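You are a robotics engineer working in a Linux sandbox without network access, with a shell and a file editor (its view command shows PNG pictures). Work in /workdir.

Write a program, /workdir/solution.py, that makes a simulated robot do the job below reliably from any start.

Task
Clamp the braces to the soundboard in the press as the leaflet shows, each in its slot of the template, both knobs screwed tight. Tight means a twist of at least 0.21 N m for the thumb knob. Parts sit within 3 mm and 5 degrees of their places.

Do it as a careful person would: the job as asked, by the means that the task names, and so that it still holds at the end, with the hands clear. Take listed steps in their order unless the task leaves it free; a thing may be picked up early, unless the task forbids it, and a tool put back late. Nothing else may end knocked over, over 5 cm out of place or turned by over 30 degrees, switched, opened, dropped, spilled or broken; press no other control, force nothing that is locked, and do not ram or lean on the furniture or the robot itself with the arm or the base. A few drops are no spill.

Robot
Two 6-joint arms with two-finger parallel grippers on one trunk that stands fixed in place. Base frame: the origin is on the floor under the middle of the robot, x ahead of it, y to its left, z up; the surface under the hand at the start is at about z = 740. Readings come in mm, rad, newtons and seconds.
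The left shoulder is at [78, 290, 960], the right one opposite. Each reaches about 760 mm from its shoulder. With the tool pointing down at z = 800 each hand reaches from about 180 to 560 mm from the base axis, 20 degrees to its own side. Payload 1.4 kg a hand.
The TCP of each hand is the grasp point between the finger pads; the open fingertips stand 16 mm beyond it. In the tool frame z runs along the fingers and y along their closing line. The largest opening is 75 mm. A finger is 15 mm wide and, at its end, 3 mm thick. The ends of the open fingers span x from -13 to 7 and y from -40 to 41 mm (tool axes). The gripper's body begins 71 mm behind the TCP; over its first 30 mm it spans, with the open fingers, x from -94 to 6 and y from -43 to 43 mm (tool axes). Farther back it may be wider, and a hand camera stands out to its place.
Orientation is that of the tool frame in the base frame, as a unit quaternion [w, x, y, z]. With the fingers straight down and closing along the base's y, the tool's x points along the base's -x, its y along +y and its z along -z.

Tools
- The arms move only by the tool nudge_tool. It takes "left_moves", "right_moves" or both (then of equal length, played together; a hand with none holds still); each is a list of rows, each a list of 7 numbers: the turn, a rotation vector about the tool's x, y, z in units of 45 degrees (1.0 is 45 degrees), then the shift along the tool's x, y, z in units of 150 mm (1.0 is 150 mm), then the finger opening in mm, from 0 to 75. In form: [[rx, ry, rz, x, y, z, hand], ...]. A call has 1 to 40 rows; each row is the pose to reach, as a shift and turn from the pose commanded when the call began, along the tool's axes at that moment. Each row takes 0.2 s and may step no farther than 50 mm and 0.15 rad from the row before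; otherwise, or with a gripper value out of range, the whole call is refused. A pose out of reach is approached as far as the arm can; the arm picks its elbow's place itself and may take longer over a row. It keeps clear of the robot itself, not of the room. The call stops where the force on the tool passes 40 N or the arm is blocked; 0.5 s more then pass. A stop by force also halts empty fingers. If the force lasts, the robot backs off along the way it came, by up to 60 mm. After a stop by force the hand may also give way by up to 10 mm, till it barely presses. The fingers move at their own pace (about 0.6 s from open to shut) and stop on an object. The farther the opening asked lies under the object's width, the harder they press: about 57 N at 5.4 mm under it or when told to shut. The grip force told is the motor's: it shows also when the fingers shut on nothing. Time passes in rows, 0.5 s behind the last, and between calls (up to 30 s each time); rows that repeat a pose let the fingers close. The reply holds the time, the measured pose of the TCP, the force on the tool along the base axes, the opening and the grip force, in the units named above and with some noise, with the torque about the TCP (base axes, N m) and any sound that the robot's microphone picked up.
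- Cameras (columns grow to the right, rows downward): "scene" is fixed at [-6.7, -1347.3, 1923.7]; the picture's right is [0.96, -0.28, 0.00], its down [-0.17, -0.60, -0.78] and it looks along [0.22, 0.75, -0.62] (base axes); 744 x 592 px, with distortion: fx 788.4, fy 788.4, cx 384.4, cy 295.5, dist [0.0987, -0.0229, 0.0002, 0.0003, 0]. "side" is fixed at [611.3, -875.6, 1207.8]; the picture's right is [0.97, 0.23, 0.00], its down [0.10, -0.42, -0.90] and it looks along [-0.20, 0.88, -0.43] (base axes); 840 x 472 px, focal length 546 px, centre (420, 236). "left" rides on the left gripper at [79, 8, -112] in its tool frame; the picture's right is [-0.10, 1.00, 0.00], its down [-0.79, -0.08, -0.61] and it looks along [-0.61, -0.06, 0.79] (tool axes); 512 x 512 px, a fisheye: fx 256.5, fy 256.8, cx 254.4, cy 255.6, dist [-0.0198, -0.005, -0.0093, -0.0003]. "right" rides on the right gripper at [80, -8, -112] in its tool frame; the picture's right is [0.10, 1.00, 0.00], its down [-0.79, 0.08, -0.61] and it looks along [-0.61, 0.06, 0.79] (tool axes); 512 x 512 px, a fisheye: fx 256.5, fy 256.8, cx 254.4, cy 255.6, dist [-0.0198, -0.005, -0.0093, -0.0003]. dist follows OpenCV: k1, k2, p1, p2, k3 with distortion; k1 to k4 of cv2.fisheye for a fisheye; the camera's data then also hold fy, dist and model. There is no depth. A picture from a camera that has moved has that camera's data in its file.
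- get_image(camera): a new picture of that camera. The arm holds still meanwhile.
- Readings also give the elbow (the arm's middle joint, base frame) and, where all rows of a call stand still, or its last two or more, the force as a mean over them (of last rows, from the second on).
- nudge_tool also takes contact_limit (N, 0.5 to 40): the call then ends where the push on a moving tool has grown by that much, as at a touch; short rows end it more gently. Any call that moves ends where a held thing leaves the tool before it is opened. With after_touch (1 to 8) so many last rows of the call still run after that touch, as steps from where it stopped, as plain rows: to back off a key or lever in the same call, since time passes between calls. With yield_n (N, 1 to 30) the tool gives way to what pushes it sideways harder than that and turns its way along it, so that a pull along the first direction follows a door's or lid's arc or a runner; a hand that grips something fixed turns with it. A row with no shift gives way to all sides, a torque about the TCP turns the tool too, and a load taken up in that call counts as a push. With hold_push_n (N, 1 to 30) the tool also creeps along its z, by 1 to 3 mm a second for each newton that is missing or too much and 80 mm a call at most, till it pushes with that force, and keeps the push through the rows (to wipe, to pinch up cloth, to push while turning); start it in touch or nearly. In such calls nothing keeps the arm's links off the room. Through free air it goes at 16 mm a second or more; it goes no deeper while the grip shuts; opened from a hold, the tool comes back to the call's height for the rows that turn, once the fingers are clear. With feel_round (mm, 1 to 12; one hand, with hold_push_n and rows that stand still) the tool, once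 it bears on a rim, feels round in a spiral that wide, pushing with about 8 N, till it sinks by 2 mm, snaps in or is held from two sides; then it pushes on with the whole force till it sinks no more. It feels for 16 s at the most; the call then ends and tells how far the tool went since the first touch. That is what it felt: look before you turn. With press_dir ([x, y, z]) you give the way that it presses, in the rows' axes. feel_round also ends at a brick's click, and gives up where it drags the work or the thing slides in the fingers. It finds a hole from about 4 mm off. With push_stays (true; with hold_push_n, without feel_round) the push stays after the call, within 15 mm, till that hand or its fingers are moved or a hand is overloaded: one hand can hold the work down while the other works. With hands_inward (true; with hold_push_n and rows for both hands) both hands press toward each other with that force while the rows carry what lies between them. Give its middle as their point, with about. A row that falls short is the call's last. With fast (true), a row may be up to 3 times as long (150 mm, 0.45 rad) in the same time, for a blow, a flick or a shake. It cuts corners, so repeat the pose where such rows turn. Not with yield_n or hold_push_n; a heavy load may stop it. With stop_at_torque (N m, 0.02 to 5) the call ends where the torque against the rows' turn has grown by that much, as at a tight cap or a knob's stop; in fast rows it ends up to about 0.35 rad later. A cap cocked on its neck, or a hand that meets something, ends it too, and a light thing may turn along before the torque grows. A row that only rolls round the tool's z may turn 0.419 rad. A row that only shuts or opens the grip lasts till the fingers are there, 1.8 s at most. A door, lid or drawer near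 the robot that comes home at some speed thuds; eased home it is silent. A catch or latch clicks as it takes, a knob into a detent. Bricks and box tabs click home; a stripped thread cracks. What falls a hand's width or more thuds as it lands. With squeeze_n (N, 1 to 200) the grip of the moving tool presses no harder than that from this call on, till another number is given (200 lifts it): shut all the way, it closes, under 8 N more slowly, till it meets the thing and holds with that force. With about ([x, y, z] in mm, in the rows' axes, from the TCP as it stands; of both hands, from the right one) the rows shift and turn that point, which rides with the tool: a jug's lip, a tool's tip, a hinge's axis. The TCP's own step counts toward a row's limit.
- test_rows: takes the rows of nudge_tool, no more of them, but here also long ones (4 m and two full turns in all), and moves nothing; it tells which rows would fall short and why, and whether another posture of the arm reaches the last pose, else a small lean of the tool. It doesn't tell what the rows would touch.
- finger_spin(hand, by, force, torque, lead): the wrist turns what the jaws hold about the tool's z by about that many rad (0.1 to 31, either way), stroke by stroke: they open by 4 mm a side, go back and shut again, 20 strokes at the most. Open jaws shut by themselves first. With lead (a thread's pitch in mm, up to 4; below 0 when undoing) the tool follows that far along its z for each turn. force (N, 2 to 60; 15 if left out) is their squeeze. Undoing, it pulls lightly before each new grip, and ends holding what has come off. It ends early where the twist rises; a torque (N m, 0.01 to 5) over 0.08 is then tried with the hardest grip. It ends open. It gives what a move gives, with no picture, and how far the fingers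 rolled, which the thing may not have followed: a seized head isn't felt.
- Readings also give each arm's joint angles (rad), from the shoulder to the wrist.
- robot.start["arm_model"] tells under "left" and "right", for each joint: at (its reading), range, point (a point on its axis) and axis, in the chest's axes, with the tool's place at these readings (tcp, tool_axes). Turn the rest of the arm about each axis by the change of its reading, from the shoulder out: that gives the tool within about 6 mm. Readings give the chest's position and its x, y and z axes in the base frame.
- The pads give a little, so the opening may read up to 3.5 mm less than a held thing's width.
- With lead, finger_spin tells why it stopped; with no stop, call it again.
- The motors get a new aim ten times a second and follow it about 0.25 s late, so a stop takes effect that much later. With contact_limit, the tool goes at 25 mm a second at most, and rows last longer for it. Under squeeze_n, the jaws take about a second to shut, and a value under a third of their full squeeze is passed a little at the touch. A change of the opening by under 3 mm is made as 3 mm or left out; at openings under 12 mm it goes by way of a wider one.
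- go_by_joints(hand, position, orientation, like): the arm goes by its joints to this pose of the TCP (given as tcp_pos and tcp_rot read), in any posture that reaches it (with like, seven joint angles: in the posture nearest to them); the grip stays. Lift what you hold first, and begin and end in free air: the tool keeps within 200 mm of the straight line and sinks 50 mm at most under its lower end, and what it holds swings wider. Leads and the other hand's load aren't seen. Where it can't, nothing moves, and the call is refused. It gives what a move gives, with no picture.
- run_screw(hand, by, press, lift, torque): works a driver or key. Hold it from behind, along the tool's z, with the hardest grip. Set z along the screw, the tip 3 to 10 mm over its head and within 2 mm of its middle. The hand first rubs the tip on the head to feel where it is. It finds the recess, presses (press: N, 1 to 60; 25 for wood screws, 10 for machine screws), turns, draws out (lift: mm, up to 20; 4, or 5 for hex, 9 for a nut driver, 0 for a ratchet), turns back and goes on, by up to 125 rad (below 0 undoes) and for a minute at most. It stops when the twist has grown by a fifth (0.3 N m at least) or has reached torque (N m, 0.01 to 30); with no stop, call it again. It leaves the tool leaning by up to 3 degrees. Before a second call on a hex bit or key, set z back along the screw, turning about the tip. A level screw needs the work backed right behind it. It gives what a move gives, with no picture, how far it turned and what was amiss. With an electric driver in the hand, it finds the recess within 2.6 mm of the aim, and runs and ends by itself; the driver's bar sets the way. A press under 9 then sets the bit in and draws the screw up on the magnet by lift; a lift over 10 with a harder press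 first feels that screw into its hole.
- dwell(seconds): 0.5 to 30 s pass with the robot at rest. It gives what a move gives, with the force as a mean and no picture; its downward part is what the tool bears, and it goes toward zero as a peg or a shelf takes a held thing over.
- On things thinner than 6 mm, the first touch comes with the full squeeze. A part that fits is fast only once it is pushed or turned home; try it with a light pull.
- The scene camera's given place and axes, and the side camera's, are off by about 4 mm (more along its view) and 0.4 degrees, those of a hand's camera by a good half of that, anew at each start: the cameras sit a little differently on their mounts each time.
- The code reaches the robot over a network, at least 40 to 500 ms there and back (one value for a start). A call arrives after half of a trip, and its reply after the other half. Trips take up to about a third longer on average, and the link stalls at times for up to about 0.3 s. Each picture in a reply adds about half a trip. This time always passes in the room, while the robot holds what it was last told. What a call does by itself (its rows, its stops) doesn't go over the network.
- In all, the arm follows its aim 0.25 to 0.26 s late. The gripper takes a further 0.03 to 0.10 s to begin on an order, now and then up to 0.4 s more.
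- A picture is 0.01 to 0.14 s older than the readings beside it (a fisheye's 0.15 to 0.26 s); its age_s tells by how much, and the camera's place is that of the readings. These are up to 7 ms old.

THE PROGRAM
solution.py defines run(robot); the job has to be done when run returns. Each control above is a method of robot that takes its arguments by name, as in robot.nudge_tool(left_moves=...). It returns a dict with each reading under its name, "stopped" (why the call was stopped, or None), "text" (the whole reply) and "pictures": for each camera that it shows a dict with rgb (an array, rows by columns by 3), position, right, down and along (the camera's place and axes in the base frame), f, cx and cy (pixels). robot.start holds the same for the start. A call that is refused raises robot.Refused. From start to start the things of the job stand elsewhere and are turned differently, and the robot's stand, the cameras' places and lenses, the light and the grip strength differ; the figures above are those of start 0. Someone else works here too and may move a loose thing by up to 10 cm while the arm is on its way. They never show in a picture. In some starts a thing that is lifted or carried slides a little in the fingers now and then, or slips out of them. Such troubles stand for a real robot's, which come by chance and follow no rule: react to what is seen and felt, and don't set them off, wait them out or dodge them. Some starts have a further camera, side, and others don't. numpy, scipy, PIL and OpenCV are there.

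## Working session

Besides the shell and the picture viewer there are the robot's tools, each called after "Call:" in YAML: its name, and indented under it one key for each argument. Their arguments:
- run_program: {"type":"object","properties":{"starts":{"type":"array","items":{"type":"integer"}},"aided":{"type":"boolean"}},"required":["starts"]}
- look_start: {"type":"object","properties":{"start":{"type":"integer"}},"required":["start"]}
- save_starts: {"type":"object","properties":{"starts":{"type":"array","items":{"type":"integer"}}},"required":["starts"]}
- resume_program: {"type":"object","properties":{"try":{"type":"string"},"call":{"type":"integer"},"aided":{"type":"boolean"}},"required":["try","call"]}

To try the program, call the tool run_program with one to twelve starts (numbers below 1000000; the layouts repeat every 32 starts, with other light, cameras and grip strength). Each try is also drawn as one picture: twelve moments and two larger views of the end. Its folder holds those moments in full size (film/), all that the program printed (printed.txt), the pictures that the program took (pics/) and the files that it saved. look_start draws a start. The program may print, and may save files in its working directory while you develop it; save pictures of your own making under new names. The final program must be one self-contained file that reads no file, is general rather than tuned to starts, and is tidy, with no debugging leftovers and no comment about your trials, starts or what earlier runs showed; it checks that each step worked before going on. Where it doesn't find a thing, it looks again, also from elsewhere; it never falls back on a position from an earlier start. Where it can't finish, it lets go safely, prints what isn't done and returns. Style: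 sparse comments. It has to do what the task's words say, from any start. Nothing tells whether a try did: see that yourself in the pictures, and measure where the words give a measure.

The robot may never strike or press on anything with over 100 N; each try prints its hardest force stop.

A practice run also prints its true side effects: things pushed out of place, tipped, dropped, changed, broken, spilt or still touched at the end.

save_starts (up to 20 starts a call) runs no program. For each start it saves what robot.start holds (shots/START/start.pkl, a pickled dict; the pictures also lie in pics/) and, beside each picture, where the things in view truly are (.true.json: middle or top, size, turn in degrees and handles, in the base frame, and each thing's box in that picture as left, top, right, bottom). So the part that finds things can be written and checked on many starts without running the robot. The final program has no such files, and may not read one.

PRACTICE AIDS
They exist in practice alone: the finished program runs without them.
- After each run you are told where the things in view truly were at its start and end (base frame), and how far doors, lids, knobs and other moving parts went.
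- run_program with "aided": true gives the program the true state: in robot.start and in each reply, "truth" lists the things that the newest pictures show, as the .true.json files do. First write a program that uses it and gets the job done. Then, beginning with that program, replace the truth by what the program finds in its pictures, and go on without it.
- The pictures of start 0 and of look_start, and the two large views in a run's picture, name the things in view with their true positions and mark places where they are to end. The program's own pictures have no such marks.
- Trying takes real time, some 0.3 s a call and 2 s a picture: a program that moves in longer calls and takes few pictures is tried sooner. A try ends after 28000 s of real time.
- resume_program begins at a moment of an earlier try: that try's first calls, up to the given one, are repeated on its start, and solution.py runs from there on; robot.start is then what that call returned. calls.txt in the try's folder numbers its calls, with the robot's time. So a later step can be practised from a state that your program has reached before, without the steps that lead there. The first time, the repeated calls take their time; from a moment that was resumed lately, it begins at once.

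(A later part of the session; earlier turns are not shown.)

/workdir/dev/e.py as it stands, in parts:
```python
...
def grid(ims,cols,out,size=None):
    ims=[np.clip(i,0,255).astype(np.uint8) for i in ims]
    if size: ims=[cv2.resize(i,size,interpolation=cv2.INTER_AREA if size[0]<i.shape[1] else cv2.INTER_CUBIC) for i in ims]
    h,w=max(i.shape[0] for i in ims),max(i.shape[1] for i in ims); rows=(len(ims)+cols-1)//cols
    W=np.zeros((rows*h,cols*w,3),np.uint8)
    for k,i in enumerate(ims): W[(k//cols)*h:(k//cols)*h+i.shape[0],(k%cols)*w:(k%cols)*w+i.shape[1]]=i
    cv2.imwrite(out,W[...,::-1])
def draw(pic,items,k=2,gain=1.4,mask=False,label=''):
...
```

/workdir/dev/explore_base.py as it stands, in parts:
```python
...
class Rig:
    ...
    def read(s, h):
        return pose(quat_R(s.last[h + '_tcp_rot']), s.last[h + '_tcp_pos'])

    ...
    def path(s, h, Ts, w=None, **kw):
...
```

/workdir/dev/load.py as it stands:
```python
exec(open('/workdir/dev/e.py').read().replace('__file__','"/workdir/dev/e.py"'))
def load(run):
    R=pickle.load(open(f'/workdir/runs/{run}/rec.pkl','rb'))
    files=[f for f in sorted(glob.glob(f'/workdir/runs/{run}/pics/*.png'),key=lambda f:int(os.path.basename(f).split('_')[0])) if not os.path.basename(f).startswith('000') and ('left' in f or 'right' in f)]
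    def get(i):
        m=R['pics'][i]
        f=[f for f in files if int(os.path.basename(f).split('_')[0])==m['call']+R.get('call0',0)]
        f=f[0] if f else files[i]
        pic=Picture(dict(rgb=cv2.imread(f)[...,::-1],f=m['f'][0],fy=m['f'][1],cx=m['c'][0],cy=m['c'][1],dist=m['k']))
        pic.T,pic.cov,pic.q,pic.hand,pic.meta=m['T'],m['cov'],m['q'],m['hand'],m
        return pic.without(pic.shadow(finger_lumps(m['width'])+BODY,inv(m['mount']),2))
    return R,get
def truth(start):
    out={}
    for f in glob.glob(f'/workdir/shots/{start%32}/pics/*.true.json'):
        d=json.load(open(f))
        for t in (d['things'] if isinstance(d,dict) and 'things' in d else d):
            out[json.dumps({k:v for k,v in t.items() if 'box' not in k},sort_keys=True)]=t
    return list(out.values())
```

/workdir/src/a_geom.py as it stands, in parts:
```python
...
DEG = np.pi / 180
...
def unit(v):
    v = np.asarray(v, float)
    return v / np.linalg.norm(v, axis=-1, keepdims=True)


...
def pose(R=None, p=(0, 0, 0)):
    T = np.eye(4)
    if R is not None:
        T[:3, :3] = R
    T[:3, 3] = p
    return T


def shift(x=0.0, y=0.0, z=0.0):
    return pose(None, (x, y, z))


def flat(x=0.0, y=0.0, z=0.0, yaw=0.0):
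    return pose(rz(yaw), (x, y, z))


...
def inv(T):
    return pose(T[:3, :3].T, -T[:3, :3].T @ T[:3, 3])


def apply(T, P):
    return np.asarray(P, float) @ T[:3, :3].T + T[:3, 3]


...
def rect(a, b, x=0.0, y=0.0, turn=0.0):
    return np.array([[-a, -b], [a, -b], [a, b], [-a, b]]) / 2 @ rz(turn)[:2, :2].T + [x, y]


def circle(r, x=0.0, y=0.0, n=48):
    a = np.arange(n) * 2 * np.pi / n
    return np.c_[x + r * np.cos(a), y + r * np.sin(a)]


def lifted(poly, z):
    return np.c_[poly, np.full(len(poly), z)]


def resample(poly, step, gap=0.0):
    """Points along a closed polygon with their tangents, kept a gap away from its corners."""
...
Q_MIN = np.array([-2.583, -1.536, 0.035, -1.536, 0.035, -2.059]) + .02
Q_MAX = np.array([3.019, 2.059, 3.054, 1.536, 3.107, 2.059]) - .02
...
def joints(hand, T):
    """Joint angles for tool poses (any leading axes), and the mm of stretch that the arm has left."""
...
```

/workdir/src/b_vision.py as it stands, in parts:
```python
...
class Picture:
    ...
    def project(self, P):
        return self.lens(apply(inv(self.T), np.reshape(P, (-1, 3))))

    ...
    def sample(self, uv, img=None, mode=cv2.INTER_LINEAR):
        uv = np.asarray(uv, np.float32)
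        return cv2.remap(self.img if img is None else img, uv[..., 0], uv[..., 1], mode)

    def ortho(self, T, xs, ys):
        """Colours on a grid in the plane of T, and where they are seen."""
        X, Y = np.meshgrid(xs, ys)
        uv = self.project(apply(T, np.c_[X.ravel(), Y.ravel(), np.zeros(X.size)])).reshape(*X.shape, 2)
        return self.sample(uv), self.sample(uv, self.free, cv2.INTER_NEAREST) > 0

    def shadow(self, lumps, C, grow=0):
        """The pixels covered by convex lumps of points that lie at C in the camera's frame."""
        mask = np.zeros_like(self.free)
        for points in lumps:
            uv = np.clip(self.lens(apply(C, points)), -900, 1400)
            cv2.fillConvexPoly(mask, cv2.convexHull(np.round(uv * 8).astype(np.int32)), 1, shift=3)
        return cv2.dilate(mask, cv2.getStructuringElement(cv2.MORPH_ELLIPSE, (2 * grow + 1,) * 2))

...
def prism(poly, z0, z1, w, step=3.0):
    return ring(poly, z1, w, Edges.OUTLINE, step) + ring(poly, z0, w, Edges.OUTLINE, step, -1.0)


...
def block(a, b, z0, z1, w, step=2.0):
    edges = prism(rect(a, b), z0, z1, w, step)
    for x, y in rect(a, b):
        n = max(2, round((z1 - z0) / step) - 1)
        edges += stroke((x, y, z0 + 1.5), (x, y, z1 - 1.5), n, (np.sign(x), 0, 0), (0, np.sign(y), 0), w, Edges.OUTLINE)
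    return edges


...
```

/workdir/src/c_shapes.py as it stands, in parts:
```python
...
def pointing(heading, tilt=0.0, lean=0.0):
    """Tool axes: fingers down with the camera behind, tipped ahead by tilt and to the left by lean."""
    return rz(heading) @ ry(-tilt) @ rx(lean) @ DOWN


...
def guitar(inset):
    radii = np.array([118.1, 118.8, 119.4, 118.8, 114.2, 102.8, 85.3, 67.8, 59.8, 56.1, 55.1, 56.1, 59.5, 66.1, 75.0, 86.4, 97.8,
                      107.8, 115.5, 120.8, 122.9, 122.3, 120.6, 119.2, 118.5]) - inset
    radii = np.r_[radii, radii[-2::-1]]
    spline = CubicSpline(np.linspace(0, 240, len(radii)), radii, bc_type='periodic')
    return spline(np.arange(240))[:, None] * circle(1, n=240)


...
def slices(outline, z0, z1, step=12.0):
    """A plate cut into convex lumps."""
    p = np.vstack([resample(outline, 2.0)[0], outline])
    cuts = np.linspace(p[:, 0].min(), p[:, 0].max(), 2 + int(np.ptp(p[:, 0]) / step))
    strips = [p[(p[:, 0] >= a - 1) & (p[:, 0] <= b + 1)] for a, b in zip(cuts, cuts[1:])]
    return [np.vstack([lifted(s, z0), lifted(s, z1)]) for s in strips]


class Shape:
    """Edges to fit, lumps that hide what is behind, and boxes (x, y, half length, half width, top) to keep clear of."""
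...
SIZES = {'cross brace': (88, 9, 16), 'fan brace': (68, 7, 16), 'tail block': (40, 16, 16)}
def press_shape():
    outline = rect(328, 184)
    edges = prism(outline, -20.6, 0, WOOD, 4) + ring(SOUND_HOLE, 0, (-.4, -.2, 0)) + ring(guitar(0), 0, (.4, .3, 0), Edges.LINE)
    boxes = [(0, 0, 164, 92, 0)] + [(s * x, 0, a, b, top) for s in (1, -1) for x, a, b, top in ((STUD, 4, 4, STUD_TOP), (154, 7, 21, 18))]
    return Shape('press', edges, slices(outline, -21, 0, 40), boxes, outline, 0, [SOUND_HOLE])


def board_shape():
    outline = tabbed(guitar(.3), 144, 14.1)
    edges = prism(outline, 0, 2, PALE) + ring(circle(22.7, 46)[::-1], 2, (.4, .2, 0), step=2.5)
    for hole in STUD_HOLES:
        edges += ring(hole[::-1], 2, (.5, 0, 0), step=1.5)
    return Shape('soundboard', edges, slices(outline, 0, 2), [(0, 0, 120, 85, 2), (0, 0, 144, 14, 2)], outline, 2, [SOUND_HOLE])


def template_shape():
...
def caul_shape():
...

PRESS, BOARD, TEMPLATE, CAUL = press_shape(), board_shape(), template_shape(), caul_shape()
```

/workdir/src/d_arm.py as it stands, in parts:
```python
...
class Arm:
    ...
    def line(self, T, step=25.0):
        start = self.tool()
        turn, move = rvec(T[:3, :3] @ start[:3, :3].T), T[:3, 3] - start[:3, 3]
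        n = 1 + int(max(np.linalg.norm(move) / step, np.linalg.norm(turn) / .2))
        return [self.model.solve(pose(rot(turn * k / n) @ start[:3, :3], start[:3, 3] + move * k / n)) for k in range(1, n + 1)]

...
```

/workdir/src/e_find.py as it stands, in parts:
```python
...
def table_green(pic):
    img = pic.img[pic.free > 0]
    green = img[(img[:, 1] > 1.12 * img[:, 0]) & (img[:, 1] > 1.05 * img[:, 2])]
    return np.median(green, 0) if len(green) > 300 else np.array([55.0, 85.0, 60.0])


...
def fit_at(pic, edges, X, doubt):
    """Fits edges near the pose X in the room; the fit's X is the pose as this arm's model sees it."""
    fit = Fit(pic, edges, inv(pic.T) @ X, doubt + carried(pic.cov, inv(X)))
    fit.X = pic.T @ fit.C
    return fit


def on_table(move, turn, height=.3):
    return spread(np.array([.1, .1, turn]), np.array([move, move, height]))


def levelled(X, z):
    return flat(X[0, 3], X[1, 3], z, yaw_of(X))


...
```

View /workdir/v1.png

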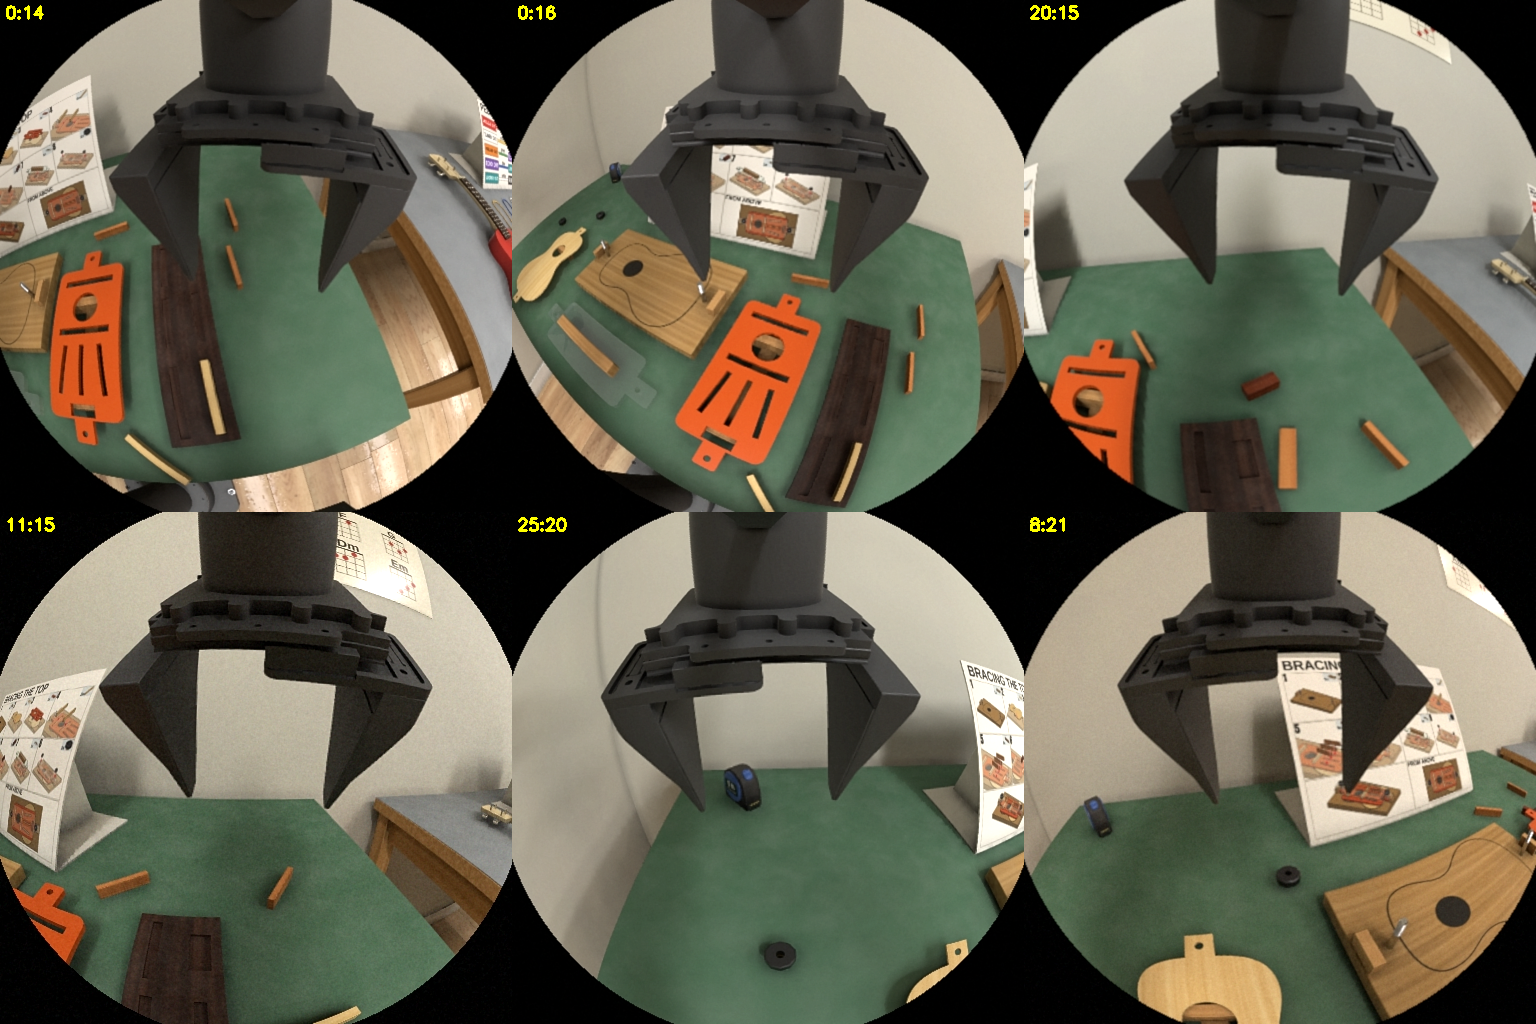

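```bash
cd /workdir && cat > dev/lay.py <<'EOF'
exec(open('/workdir/dev/load.py').read())
def layout(s):
    L={}
    for t in truth(s): L.setdefault(t['name'],{})[tuple(t['centre'])]=t
    L={k:list(v.values()) for k,v in L.items()}
    P={4:(585,40),7:(485,-60),8:(585,-10),9:(535,40),16:(535,-10)}
    p=L['press base'][0]['centre'][:2] if 'press base' in L else P[s%32]
    out={'press':flat(*p,764,90*DEG)}
    for k,n in (('spruce soundboard','board'),('orange template','template')):
        t=L[k][0]; out[n]=flat(*t['centre'][:2],764,(t['yaw']+180)*DEG)
    t=L['clear caul'][0]; out['caul']=flat(*t['centre'][:2],740,t['yaw']*DEG)
    out['small']=[(k,flat(*t['centre'][:2],t['foot_top_z'][0],t['yaw']*DEG),t['tilt']) for k in ('cross brace','fan brace','tail block','thumb knob') for t in L[k]]
    t=L['brace holder'][0]; out['holder']=flat(*t['centre'][:2],740,(t['yaw']+90)*DEG)
    return out
EOF
cat > t1.py <<'EOF'
exec(open('dev/lay.py').read())
def grasp(x,y,low,heading,tilt):
    R=pointing(heading,tilt); z=min((R@[c,0,16])[2] for c in (-3,7)); p=np.array([x,y,0])-R@[2,0,14]; p[2]=low-z
    return pose(R,p)
def margin(hand,T):
    q,sp=joints(hand,T); m=np.minimum(q-Q_MIN,Q_MAX-q); m[...,2]=9
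    return np.minimum(sp,m.min(-1)/DEG*4)
p,t=resample(guitar(.3),.5); d=p-[46,0]; ang=np.arctan2(d[:,1],d[:,0])/DEG
opts={}
for phi in range(15,140,10):
    i=np.abs(ang-phi).argmin(); n=np.array([t[i,1],-t[i,0]]); r=np.linalg.norm(d[i])
    dev=np.arctan2(n[1],n[0])/DEG-phi
    print(phi,round(r-22.7),round(dev),end=' | ')
    for s in (1,-1):
        mid=[46,0]+unit(d[i]*[1,s])*(r+22.7)/2
        opts[f'{s*phi}']=(mid,s*phi*DEG,dev)
opts['tab']=((133,0),90*DEG,0)
print()
tl=np.arange(-20,46,5)*DEG
def study(opts,key,hand,lim):
  for s in range(32):
    L=layout(s); res=[]
    for k,(mid,phi,dev) in opts.items():
        if abs(dev)>lim: continue
        G=np.array([grasp(*mid,-3,phi+f*90*DEG,a) for f in (1,-1) for a in tl])
        m=np.min([margin(hand,shift(z=z)@X@G) for X,z in ((L[key],0),(L[key],40),(L['press'],0),(L['press'],55))],0)
        i=m.argmax(); res.append((m[i],k,tl[i%len(tl)]/DEG))
    res.sort(reverse=True)
    print(s,L['press'][:2,3],' '.join(f'{k}:{m:.0f}@{a:.0f}' for m,k,a in res[:4]),end=' || ' if s%2==0 else '\n')
study(opts,'board','left',25)
o={'h+':((46,41.5),90*DEG,0),'f+':((-50,49),90*DEG,0),'ff':((-50,17),90*DEG,0),'hc':((19,0),0,0),'hn':((76,0),0,0),'tab':((-133,0),90*DEG,0),'tail':((-110,17),0,0),'ne':((102,30),0,0)}
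study(o,'template','right',25)
EOF
python3 t1.py
```

```text
15 51 -8 | 25 53 -10 | 35 55 -7 | 45 55 9 | 55 52 17 | 65 46 27 | 75 40 28 | 85 35 25 | 95 31 15 | 105 31 -10 | 115 34 -29 | 125 45 -59 | 135 90 -68 | 
0 [485.  90.] 45:156@45 55:130@35 35:127@45 25:105@30 || 1 [585. -10.] 25:70@45 35:51@45 15:42@45 45:24@45
2 [485.  40.] 35:157@45 25:144@35 45:129@45 15:123@25 || 3 [ 535. -110.] 25:32@45 35:12@45 15:5@45 45:-17@35
4 [585.  40.] 45:39@45 55:26@45 35:12@45 25:-15@45 || 5 [535.  40.] 55:61@45 45:33@45 35:4@45 95:-14@10
6 [535.  40.] 35:112@45 45:94@45 25:84@45 55:63@45 || 7 [485. -60.] 15:125@45 25:107@45 35:81@45 -15:65@25
8 [585. -10.] 35:51@45 25:48@45 45:24@45 15:20@45 || 9 [535.  40.] 45:94@45 35:70@45 55:63@45 25:42@45
10 [485.  90.] 45:164@45 35:154@40 55:130@35 25:129@30 || 11 [635.  40.] 45:15@45 55:-13@45 35:-13@45 25:-41@45
12 [485. -60.] 15:128@45 25:107@45 35:81@45 -15:72@25 || Traceback (most recent call last):
  File "/workdir/t1.py", line 30, in <module>
    study(opts,'board','left',25)
    ~~~~~^^^^^^^^^^^^^^^^^^^^^^^^
  File "/workdir/t1.py", line 22, in study
    L=layout(s); res=[]
  File "<string>", line 7, in layout
KeyError: 13
```

```bash
cd /workdir && sed -i 's/16:(535,-10)}/16:(535,-10),13:(585,-10)}/' dev/lay.py && python3 t1.py 2>&1 | tail -30
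```

```text
4 [585.  40.] 45:39@45 55:26@45 35:12@45 25:-15@45 || 5 [535.  40.] 55:61@45 45:33@45 35:4@45 95:-14@10
6 [535.  40.] 35:112@45 45:94@45 25:84@45 55:63@45 || 7 [485. -60.] 15:125@45 25:107@45 35:81@45 -15:65@25
8 [585. -10.] 35:51@45 25:48@45 45:24@45 15:20@45 || 9 [535.  40.] 45:94@45 35:70@45 55:63@45 25:42@45
10 [485.  90.] 45:164@45 35:154@40 55:130@35 25:129@30 || 11 [635.  40.] 45:15@45 55:-13@45 35:-13@45 25:-41@45
12 [485. -60.] 15:128@45 25:107@45 35:81@45 -15:72@25 || 13 [585. -10.] 25:55@45 35:51@45 15:27@45 45:24@45
14 [535.  40.] 35:120@45 25:99@45 45:94@45 15:72@45 || 15 [485. -10.] 25:144@45 35:120@45 15:117@45 45:91@45
16 [535. -10.] 45:59@45 35:41@45 55:31@30 25:13@45 || 17 [585. -10.] 35:51@45 25:40@45 45:24@45 15:14@35
18 [585.  40.] 55:1@45 45:-26@45 95:-35@20 tab:-50@35 || 19 [535. -60.] 15:94@45 25:75@45 -15:52@30 35:51@45
20 [485. -10.] 25:133@45 35:120@45 15:106@45 45:91@45 || 21 [485. -10.] 25:122@45 35:120@45 15:94@40 45:91@45
22 [535.  40.] 45:94@45 35:81@45 55:63@45 25:53@45 || 23 [485.  40.] 35:157@45 25:142@45 45:129@45 15:120@30
24 [535. -60.] 25:75@45 15:54@45 35:51@45 45:22@45 || 25 [ 535. -110.] 15:59@45 25:38@45 -15:33@35 35:12@45
26 [ 485. -110.] 15:90@45 -15:69@35 25:67@45 -25:41@30 || 27 [485.  40.] 35:136@45 45:129@45 25:109@45 55:100@35
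28 [485. -60.] 25:107@45 15:95@45 35:81@45 45:52@35 || 29 [535.  90.] 45:126@45 35:114@45 55:96@45 25:90@35
30 [535. -10.] 25:109@45 15:94@45 35:87@45 45:59@45 || 31 [535.  90.] 45:104@45 55:96@45 35:75@45 25:55@25
0 [485.  90.] f+:114@45 tab:96@45 ff:85@45 h+:57@45 || 1 [585. -10.] f+:50@45 tail:32@25 hc:23@40 ff:19@45
2 [485.  40.] f+:133@45 tab:104@45 ff:104@45 h+:85@45 || 3 [ 535. -110.] tail:120@25 f+:105@45 hc:104@35 h+:92@45
4 [585.  40.] f+:39@45 tail:14@25 ff:9@45 tab:6@45 || 5 [535.  40.] f+:87@45 ff:57@45 tab:55@45 h+:42@45
6 [535.  40.] f+:87@45 ff:57@45 tab:55@45 h+:42@45 || 7 [485. -60.] f+:154@45 h+:128@45 ff:123@45 tail:108@15
8 [585. -10.] f+:50@45 tail:46@25 hc:29@40 ff:19@45 || 9 [535.  40.] f+:87@45 ff:57@45 tab:55@45 h+:42@45
10 [485.  90.] f+:114@45 tab:96@45 ff:85@45 h+:57@45 || 11 [635.  40.] tail:-6@30 f+:-8@45 ff:-39@45 tab:-44@45
12 [485. -60.] f+:154@45 h+:128@45 ff:123@45 tail:107@15 || 13 [585. -10.] f+:50@45 tail:46@25 hc:29@40 ff:19@45
14 [535.  40.] f+:87@45 ff:57@45 tab:55@45 h+:42@45 || 15 [485. -10.] f+:147@45 tail:122@25 ff:116@45 h+:109@45
16 [535. -10.] f+:99@45 ff:68@45 h+:64@45 tab:57@45 || 17 [585. -10.] f+:50@45 tail:28@25 ff:19@45 h+:18@45
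18 [585.  40.] f+:39@45 ff:9@45 tail:6@25 tab:6@45 || 19 [535. -60.] f+:105@45 h+:81@45 tail:80@20 ff:73@45
20 [485. -10.] f+:147@45 ff:116@45 h+:109@45 tab:106@45 || 21 [485. -10.] f+:147@45 ff:116@45 h+:109@45 tab:106@45
22 [535.  40.] f+:87@45 ff:57@45 tab:55@45 h+:42@45 || 23 [485.  40.] f+:133@45 tab:104@45 ff:104@45 h+:85@45
24 [535. -60.] tail:125@30 f+:105@45 hc:100@45 h+:81@45 || 25 [ 535. -110.] tail:120@25 f+:105@45 hc:104@35 h+:92@45
26 [ 485. -110.] f+:151@40 tail:141@20 h+:141@45 ff:122@45 || 27 [485.  40.] f+:133@45 tab:104@45 ff:104@45 h+:85@45
28 [485. -60.] f+:154@45 h+:128@45 ff:123@45 tail:107@15 || 29 [535.  90.] f+:69@45 tab:48@45 ff:40@45 h+:16@45
30 [535. -10.] f+:99@45 tail:70@20 ff:68@45 h+:64@45 || 31 [535.  90.] f+:69@45 tab:48@45 ff:40@45 h+:16@45
```

```bash
cd /workdir && cat > t1.py <<'EOF'
exec(open('dev/load.py').read())
ims=[]
for s,i,k in ((0,12,'template'),(22,13,'template'),(0,17,'soundboard'),(22,18,'soundboard'),(8,21,'soundboard'),(5,18,'soundboard')):
    R,get=load(f'007_start{s}')
    X=levelled(R[k],764)
    img,seen=get(i).ortho(X,np.arange(-150,150,.5),np.arange(90,-90,-.5))
    img=np.clip(img*1.4,0,255).astype(np.uint8)
    for x in range(-140,150,20): cv2.putText(img,str(x),(int((x+150)*2)-8,355),0,.35,(255,255,0),1); cv2.line(img,(int((x+150)*2),335),(int((x+150)*2),345),(255,255,0))
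    ims.append(img); print(apply(inv(X),get(i).T[:3,3]))
grid(ims,2,'v1.png')
EOF
python3 t1.py
```

```text
[-104.81  -60.7   329.64]
[-130.09   27.5   276.3 ]
[-74.73 -55.34 329.52]
[-140.89 -110.17  278.94]
[ -0.05 -54.11 217.28]
[-201.46 -133.18  277.46]
```

View /workdir/v1.png

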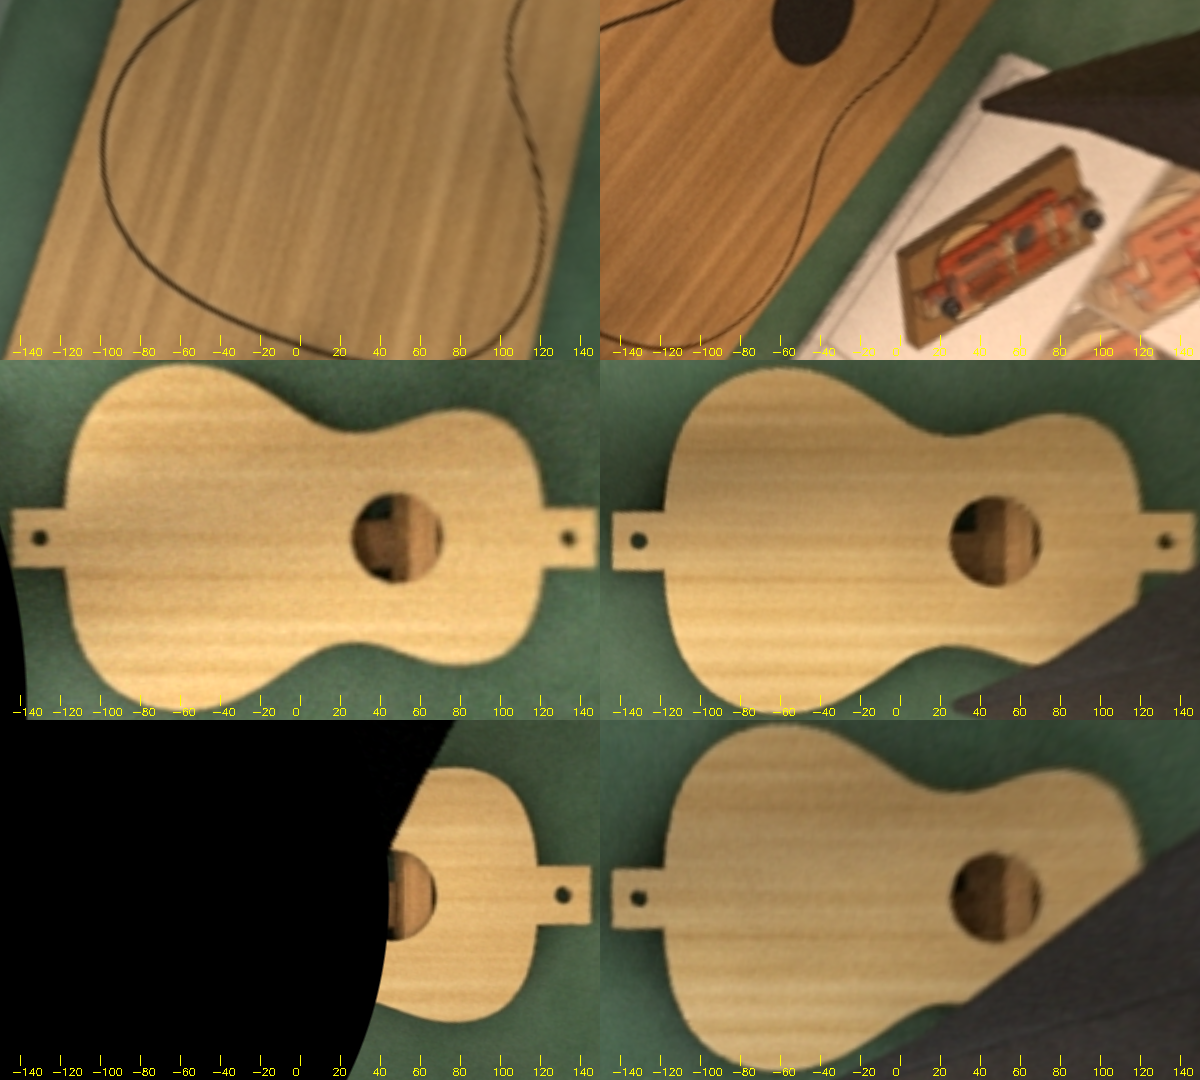

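```bash
cd /workdir && python3 - <<'EOF'
s=open('dev/load.py').read()
s=s.replace("""        f=[f for f in files if int(os.path.basename(f).split('_')[0])==m['call']+R.get('call0',0)]
        f=f[0] if f else files[i]
""","""        f=files[i-len(R['pics'])]
""")
open('dev/load.py','w').write(s)
s=open('src/c_shapes.py').read()
s=s.replace("""PRESS, BOARD, TEMPLATE, CAUL = press_shape(), board_shape(), template_shape(), caul_shape()
""",'''def block_shape(name, a, b, h):
    outline = rect(a, b)
    return Shape(name, block(a, b, 0, h, (1, -.6, -.2)), [np.vstack([lifted(outline, 0), lifted(outline, h)])], [(0, 0, a / 2, b / 2, h)], outline, h)


def knob_shape():
    outline = circle(15.7, n=12)
    edges = prism(circle(15.45), 0, 17, (0, -1, 0), 1.5)
    return Shape('knob', edges, [np.vstack([lifted(outline, 0), lifted(outline, 17)])], [(0, 0, 14, 14, 17)], outline, 17)


def rest_shape():
    outline = rect(164, 80, -15)
    return Shape('rest', None, slices(outline, 0, 24, 60), [(59, 0, 8, 40, 24), (-89, 0, 8, 40, 24), (-15, 0, 70, 15, 10)], outline, 24)


PRESS, BOARD, TEMPLATE, CAUL, KNOB, REST = press_shape(), board_shape(), template_shape(), caul_shape(), knob_shape(), rest_shape()
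UPRIGHT = {name: block_shape(name, a, b, h) for name, (a, b, h) in SIZES.items()}
LYING = {name: block_shape(name, a, h, b) for name, (a, b, h) in SIZES.items() if b < h}
''')
open('src/c_shapes.py','w').write(s)
EOF
cat > t1.py <<'EOF'
exec(open('dev/lay.py').read())
S={}; crops=[]
for s in (0,5,8,11,12,16,20,22,24,25,26,29):
    R,get=load(f'007_start{s}'); L=layout(s); A=R['press']@inv(L['press'])
    for i in range(12,22):
        pic=get(i); g=table_green(pic)
        for k,X,t in L['small']:
            sh=KNOB if 'knob' in k else (LYING if t>45 else UPRIGHT)[k]
            C=inv(pic.T)@A@X
            m=pic.shadow(sh.lumps,C)
            if m.sum()<150 or (m&pic.free).sum()<m.sum()*.98 or np.linalg.norm(C[:3,3])>400: continue
            f=fit_at(pic,sh.edges,A@X,on_table(2,2))
            m=cv2.erode(pic.shadow(sh.lumps,f.C),np.ones((3,3),np.uint8))
            px=pic.img[m>0]; 
            S.setdefault(k,[]).append([*(np.median(px,0)/g),np.percentile(px[:,0],10)/g[1],np.percentile((px[:,0]-px[:,1]),10)/g[1],np.median((px[:,0]-px[:,1])/(px[:,0]+px[:,1])),f.share,*(f.X[:3,3]-(A@X)[:3,3])])
        X=A@L['holder']; uv=pic.project(apply(X,lifted(rect(250,50),7))); uv=pic.project(apply(X,np.c_[np.linspace(-130,130,60),np.zeros(60),np.full(60,7)]))
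        ok=pic.sample(uv[None],pic.free,cv2.INTER_NEAREST)[0]>0
        if ok.sum()>30:
            px=pic.sample(uv[None])[0][ok]; S.setdefault('holder',[]).append([*(np.median(px,0)/g),np.percentile(px[:,0],90)/g[1],np.percentile((px[:,0]-px[:,1]),90)/g[1],np.median((px[:,0]-px[:,1])/(px[:,0]+px[:,1])),0,0,0,0])
for k,v in S.items():
    v=np.array(v); print(k,len(v)); print(np.percentile(v,[0,5,50,95,100],axis=0))
EOF
python3 t1.py
```

```text
cross brace 40
[[ 1.42  0.83  0.54  0.38 -0.01   nan  0.48 -5.31 -4.74 -0.84]
 [ 1.72  1.1   0.91  0.41  0.06   nan  0.52 -4.57 -3.61 -0.73]
 [ 2.51  1.65  1.43  1.1   0.19   nan  0.94 -1.13 -1.16 -0.04]
 [ 3.03  1.97  1.77  1.92  0.33   nan  1.    1.29  0.76  0.62]
 [ 3.1   2.04  1.84  2.07  0.45   nan  1.    1.76  1.76  1.05]]
holder 53
[[0.57 0.32 0.34 0.49 0.11 0.09 0.   0.   0.   0.  ]
 [0.6  0.34 0.35 0.51 0.11 0.09 0.   0.   0.   0.  ]
 [0.78 0.46 0.5  0.68 0.16 0.14 0.   0.   0.   0.  ]
 [1.03 0.64 0.74 1.   0.3  0.21 0.   0.   0.   0.  ]
 [1.09 0.68 0.79 1.79 0.54 0.27 0.   0.   0.   0.  ]]
fan brace 64
[[ 0.73  0.33  0.19  0.35  0.04  0.16  0.52 -5.12 -6.79 -2.4 ]
 [ 0.99  0.47  0.31  0.42  0.17  0.19  0.57 -3.24 -6.03 -0.71]
 [ 1.92  0.95  0.71  0.94  0.33  0.22  0.95 -0.52 -2.94  0.08]
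 [ 2.46  1.25  0.97  1.66  0.54  0.28  1.    1.97  0.3   1.4 ]
 [ 2.57  1.31  1.    1.77  0.62  0.3   1.    3.03  1.65  2.19]]
tail block 21
[[ 0.94  0.35  0.27  0.29  0.01  0.29  0.39 -3.35 -5.66 -0.9 ]
 [ 0.95  0.35  0.28  0.3   0.14  0.3   0.53 -2.76 -5.16 -0.8 ]
 [ 1.17  0.47  0.38  0.57  0.26  0.33  0.77 -0.68 -3.19  0.06]
 [ 1.53  0.7   0.69  1.08  0.4   0.36  0.98  1.86 -0.06  1.08]
 [ 1.62  0.75  0.77  1.24  0.53  0.38  1.    1.89  0.95  1.29]]
thumb knob 48
[[ 0.42  0.31  0.29  0.13 -0.26   nan  0.15 -4.8  -3.28 -1.37]
 [ 0.45  0.34  0.37  0.15 -0.2    nan  0.21 -3.54 -0.73 -0.5 ]
 [ 0.58  0.44  0.51  0.26 -0.1    nan  0.55 -0.71  1.92  0.08]
 [ 0.86  0.65  0.81  0.37 -0.02   nan  0.74  2.86  5.02  1.  ]
 [ 1.03  0.9   0.98  0.39 -0.01   nan  0.86  4.29  5.79  1.18]]/workdir/t1.py:15: RuntimeWarning: invalid value encountered in divide
  S.setdefault(k,[]).append([*(np.median(px,0)/g),np.percentile(px[:,0],10)/g[1],np.percentile((px[:,0]-px[:,1]),10)/g[1],np.median((px[:,0]-px[:,1])/(px[:,0]+px[:,1])),f.share,*(f.X[:3,3]-(A@X)[:3,3])])
```

```bash
cd /workdir && cat >> dev/load.py <<'EOF'
def crop(pic,items,uv,half=40,k=3,gain=1.5,label='',mask=False):
    im=draw(pic,items,k,gain,mask); im=np.pad(im,((half*k,half*k),(half*k,half*k),(0,0)))
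    x,y=(np.clip(511-np.round(uv),0,511)*k).astype(int); im=im[y:y+2*half*k,x:x+2*half*k].copy()
    cv2.putText(im,label,(2,12),0,.42,(255,255,0),1)
    return im
EOF
cat > t1.py <<'EOF'
exec(open('dev/lay.py').read())
S={}; crops=[]
for s in (0,5,8,11,12,16,20,22,24,25,26,29):
    R,get=load(f'007_start{s}'); L=layout(s); A=R['press']@inv(L['press'])
    for i in range(12,22):
        pic=get(i); g=table_green(pic)
        for k,X,t in L['small']:
            sh=KNOB if 'knob' in k else (LYING if t>45 else UPRIGHT)[k]
            C=inv(pic.T)@A@X
            m=pic.shadow(sh.lumps,C)
            if m.sum()<150 or (m&pic.free).sum()<m.sum()*.98 or np.linalg.norm(C[:3,3])>400: continue
            f=fit_at(pic,sh.edges,A@X,on_table(2,2))
            S.setdefault(k,[]).append((np.linalg.norm(C[:3,3]) if 'knob' in k else f.share,crop(pic,[(sh.edges,f.C)] if 'knob' not in k or len(S.get(k,[]))%2 else [],pic.project((A@X)[:3,3]+[0,0,8])[0],*((20,6) if 'knob' in k else (40,3)),label=f'{s}:{i} {f.share:.2f}')))
ims=[]
for k,v in S.items(): ims+=[c for _,c in sorted(v,key=lambda c:c[0])[:12 if 'knob' in k else 6]]
grid(ims,6,'v1.png')
EOF
python3 t1.py
```

```text
(no output)
```

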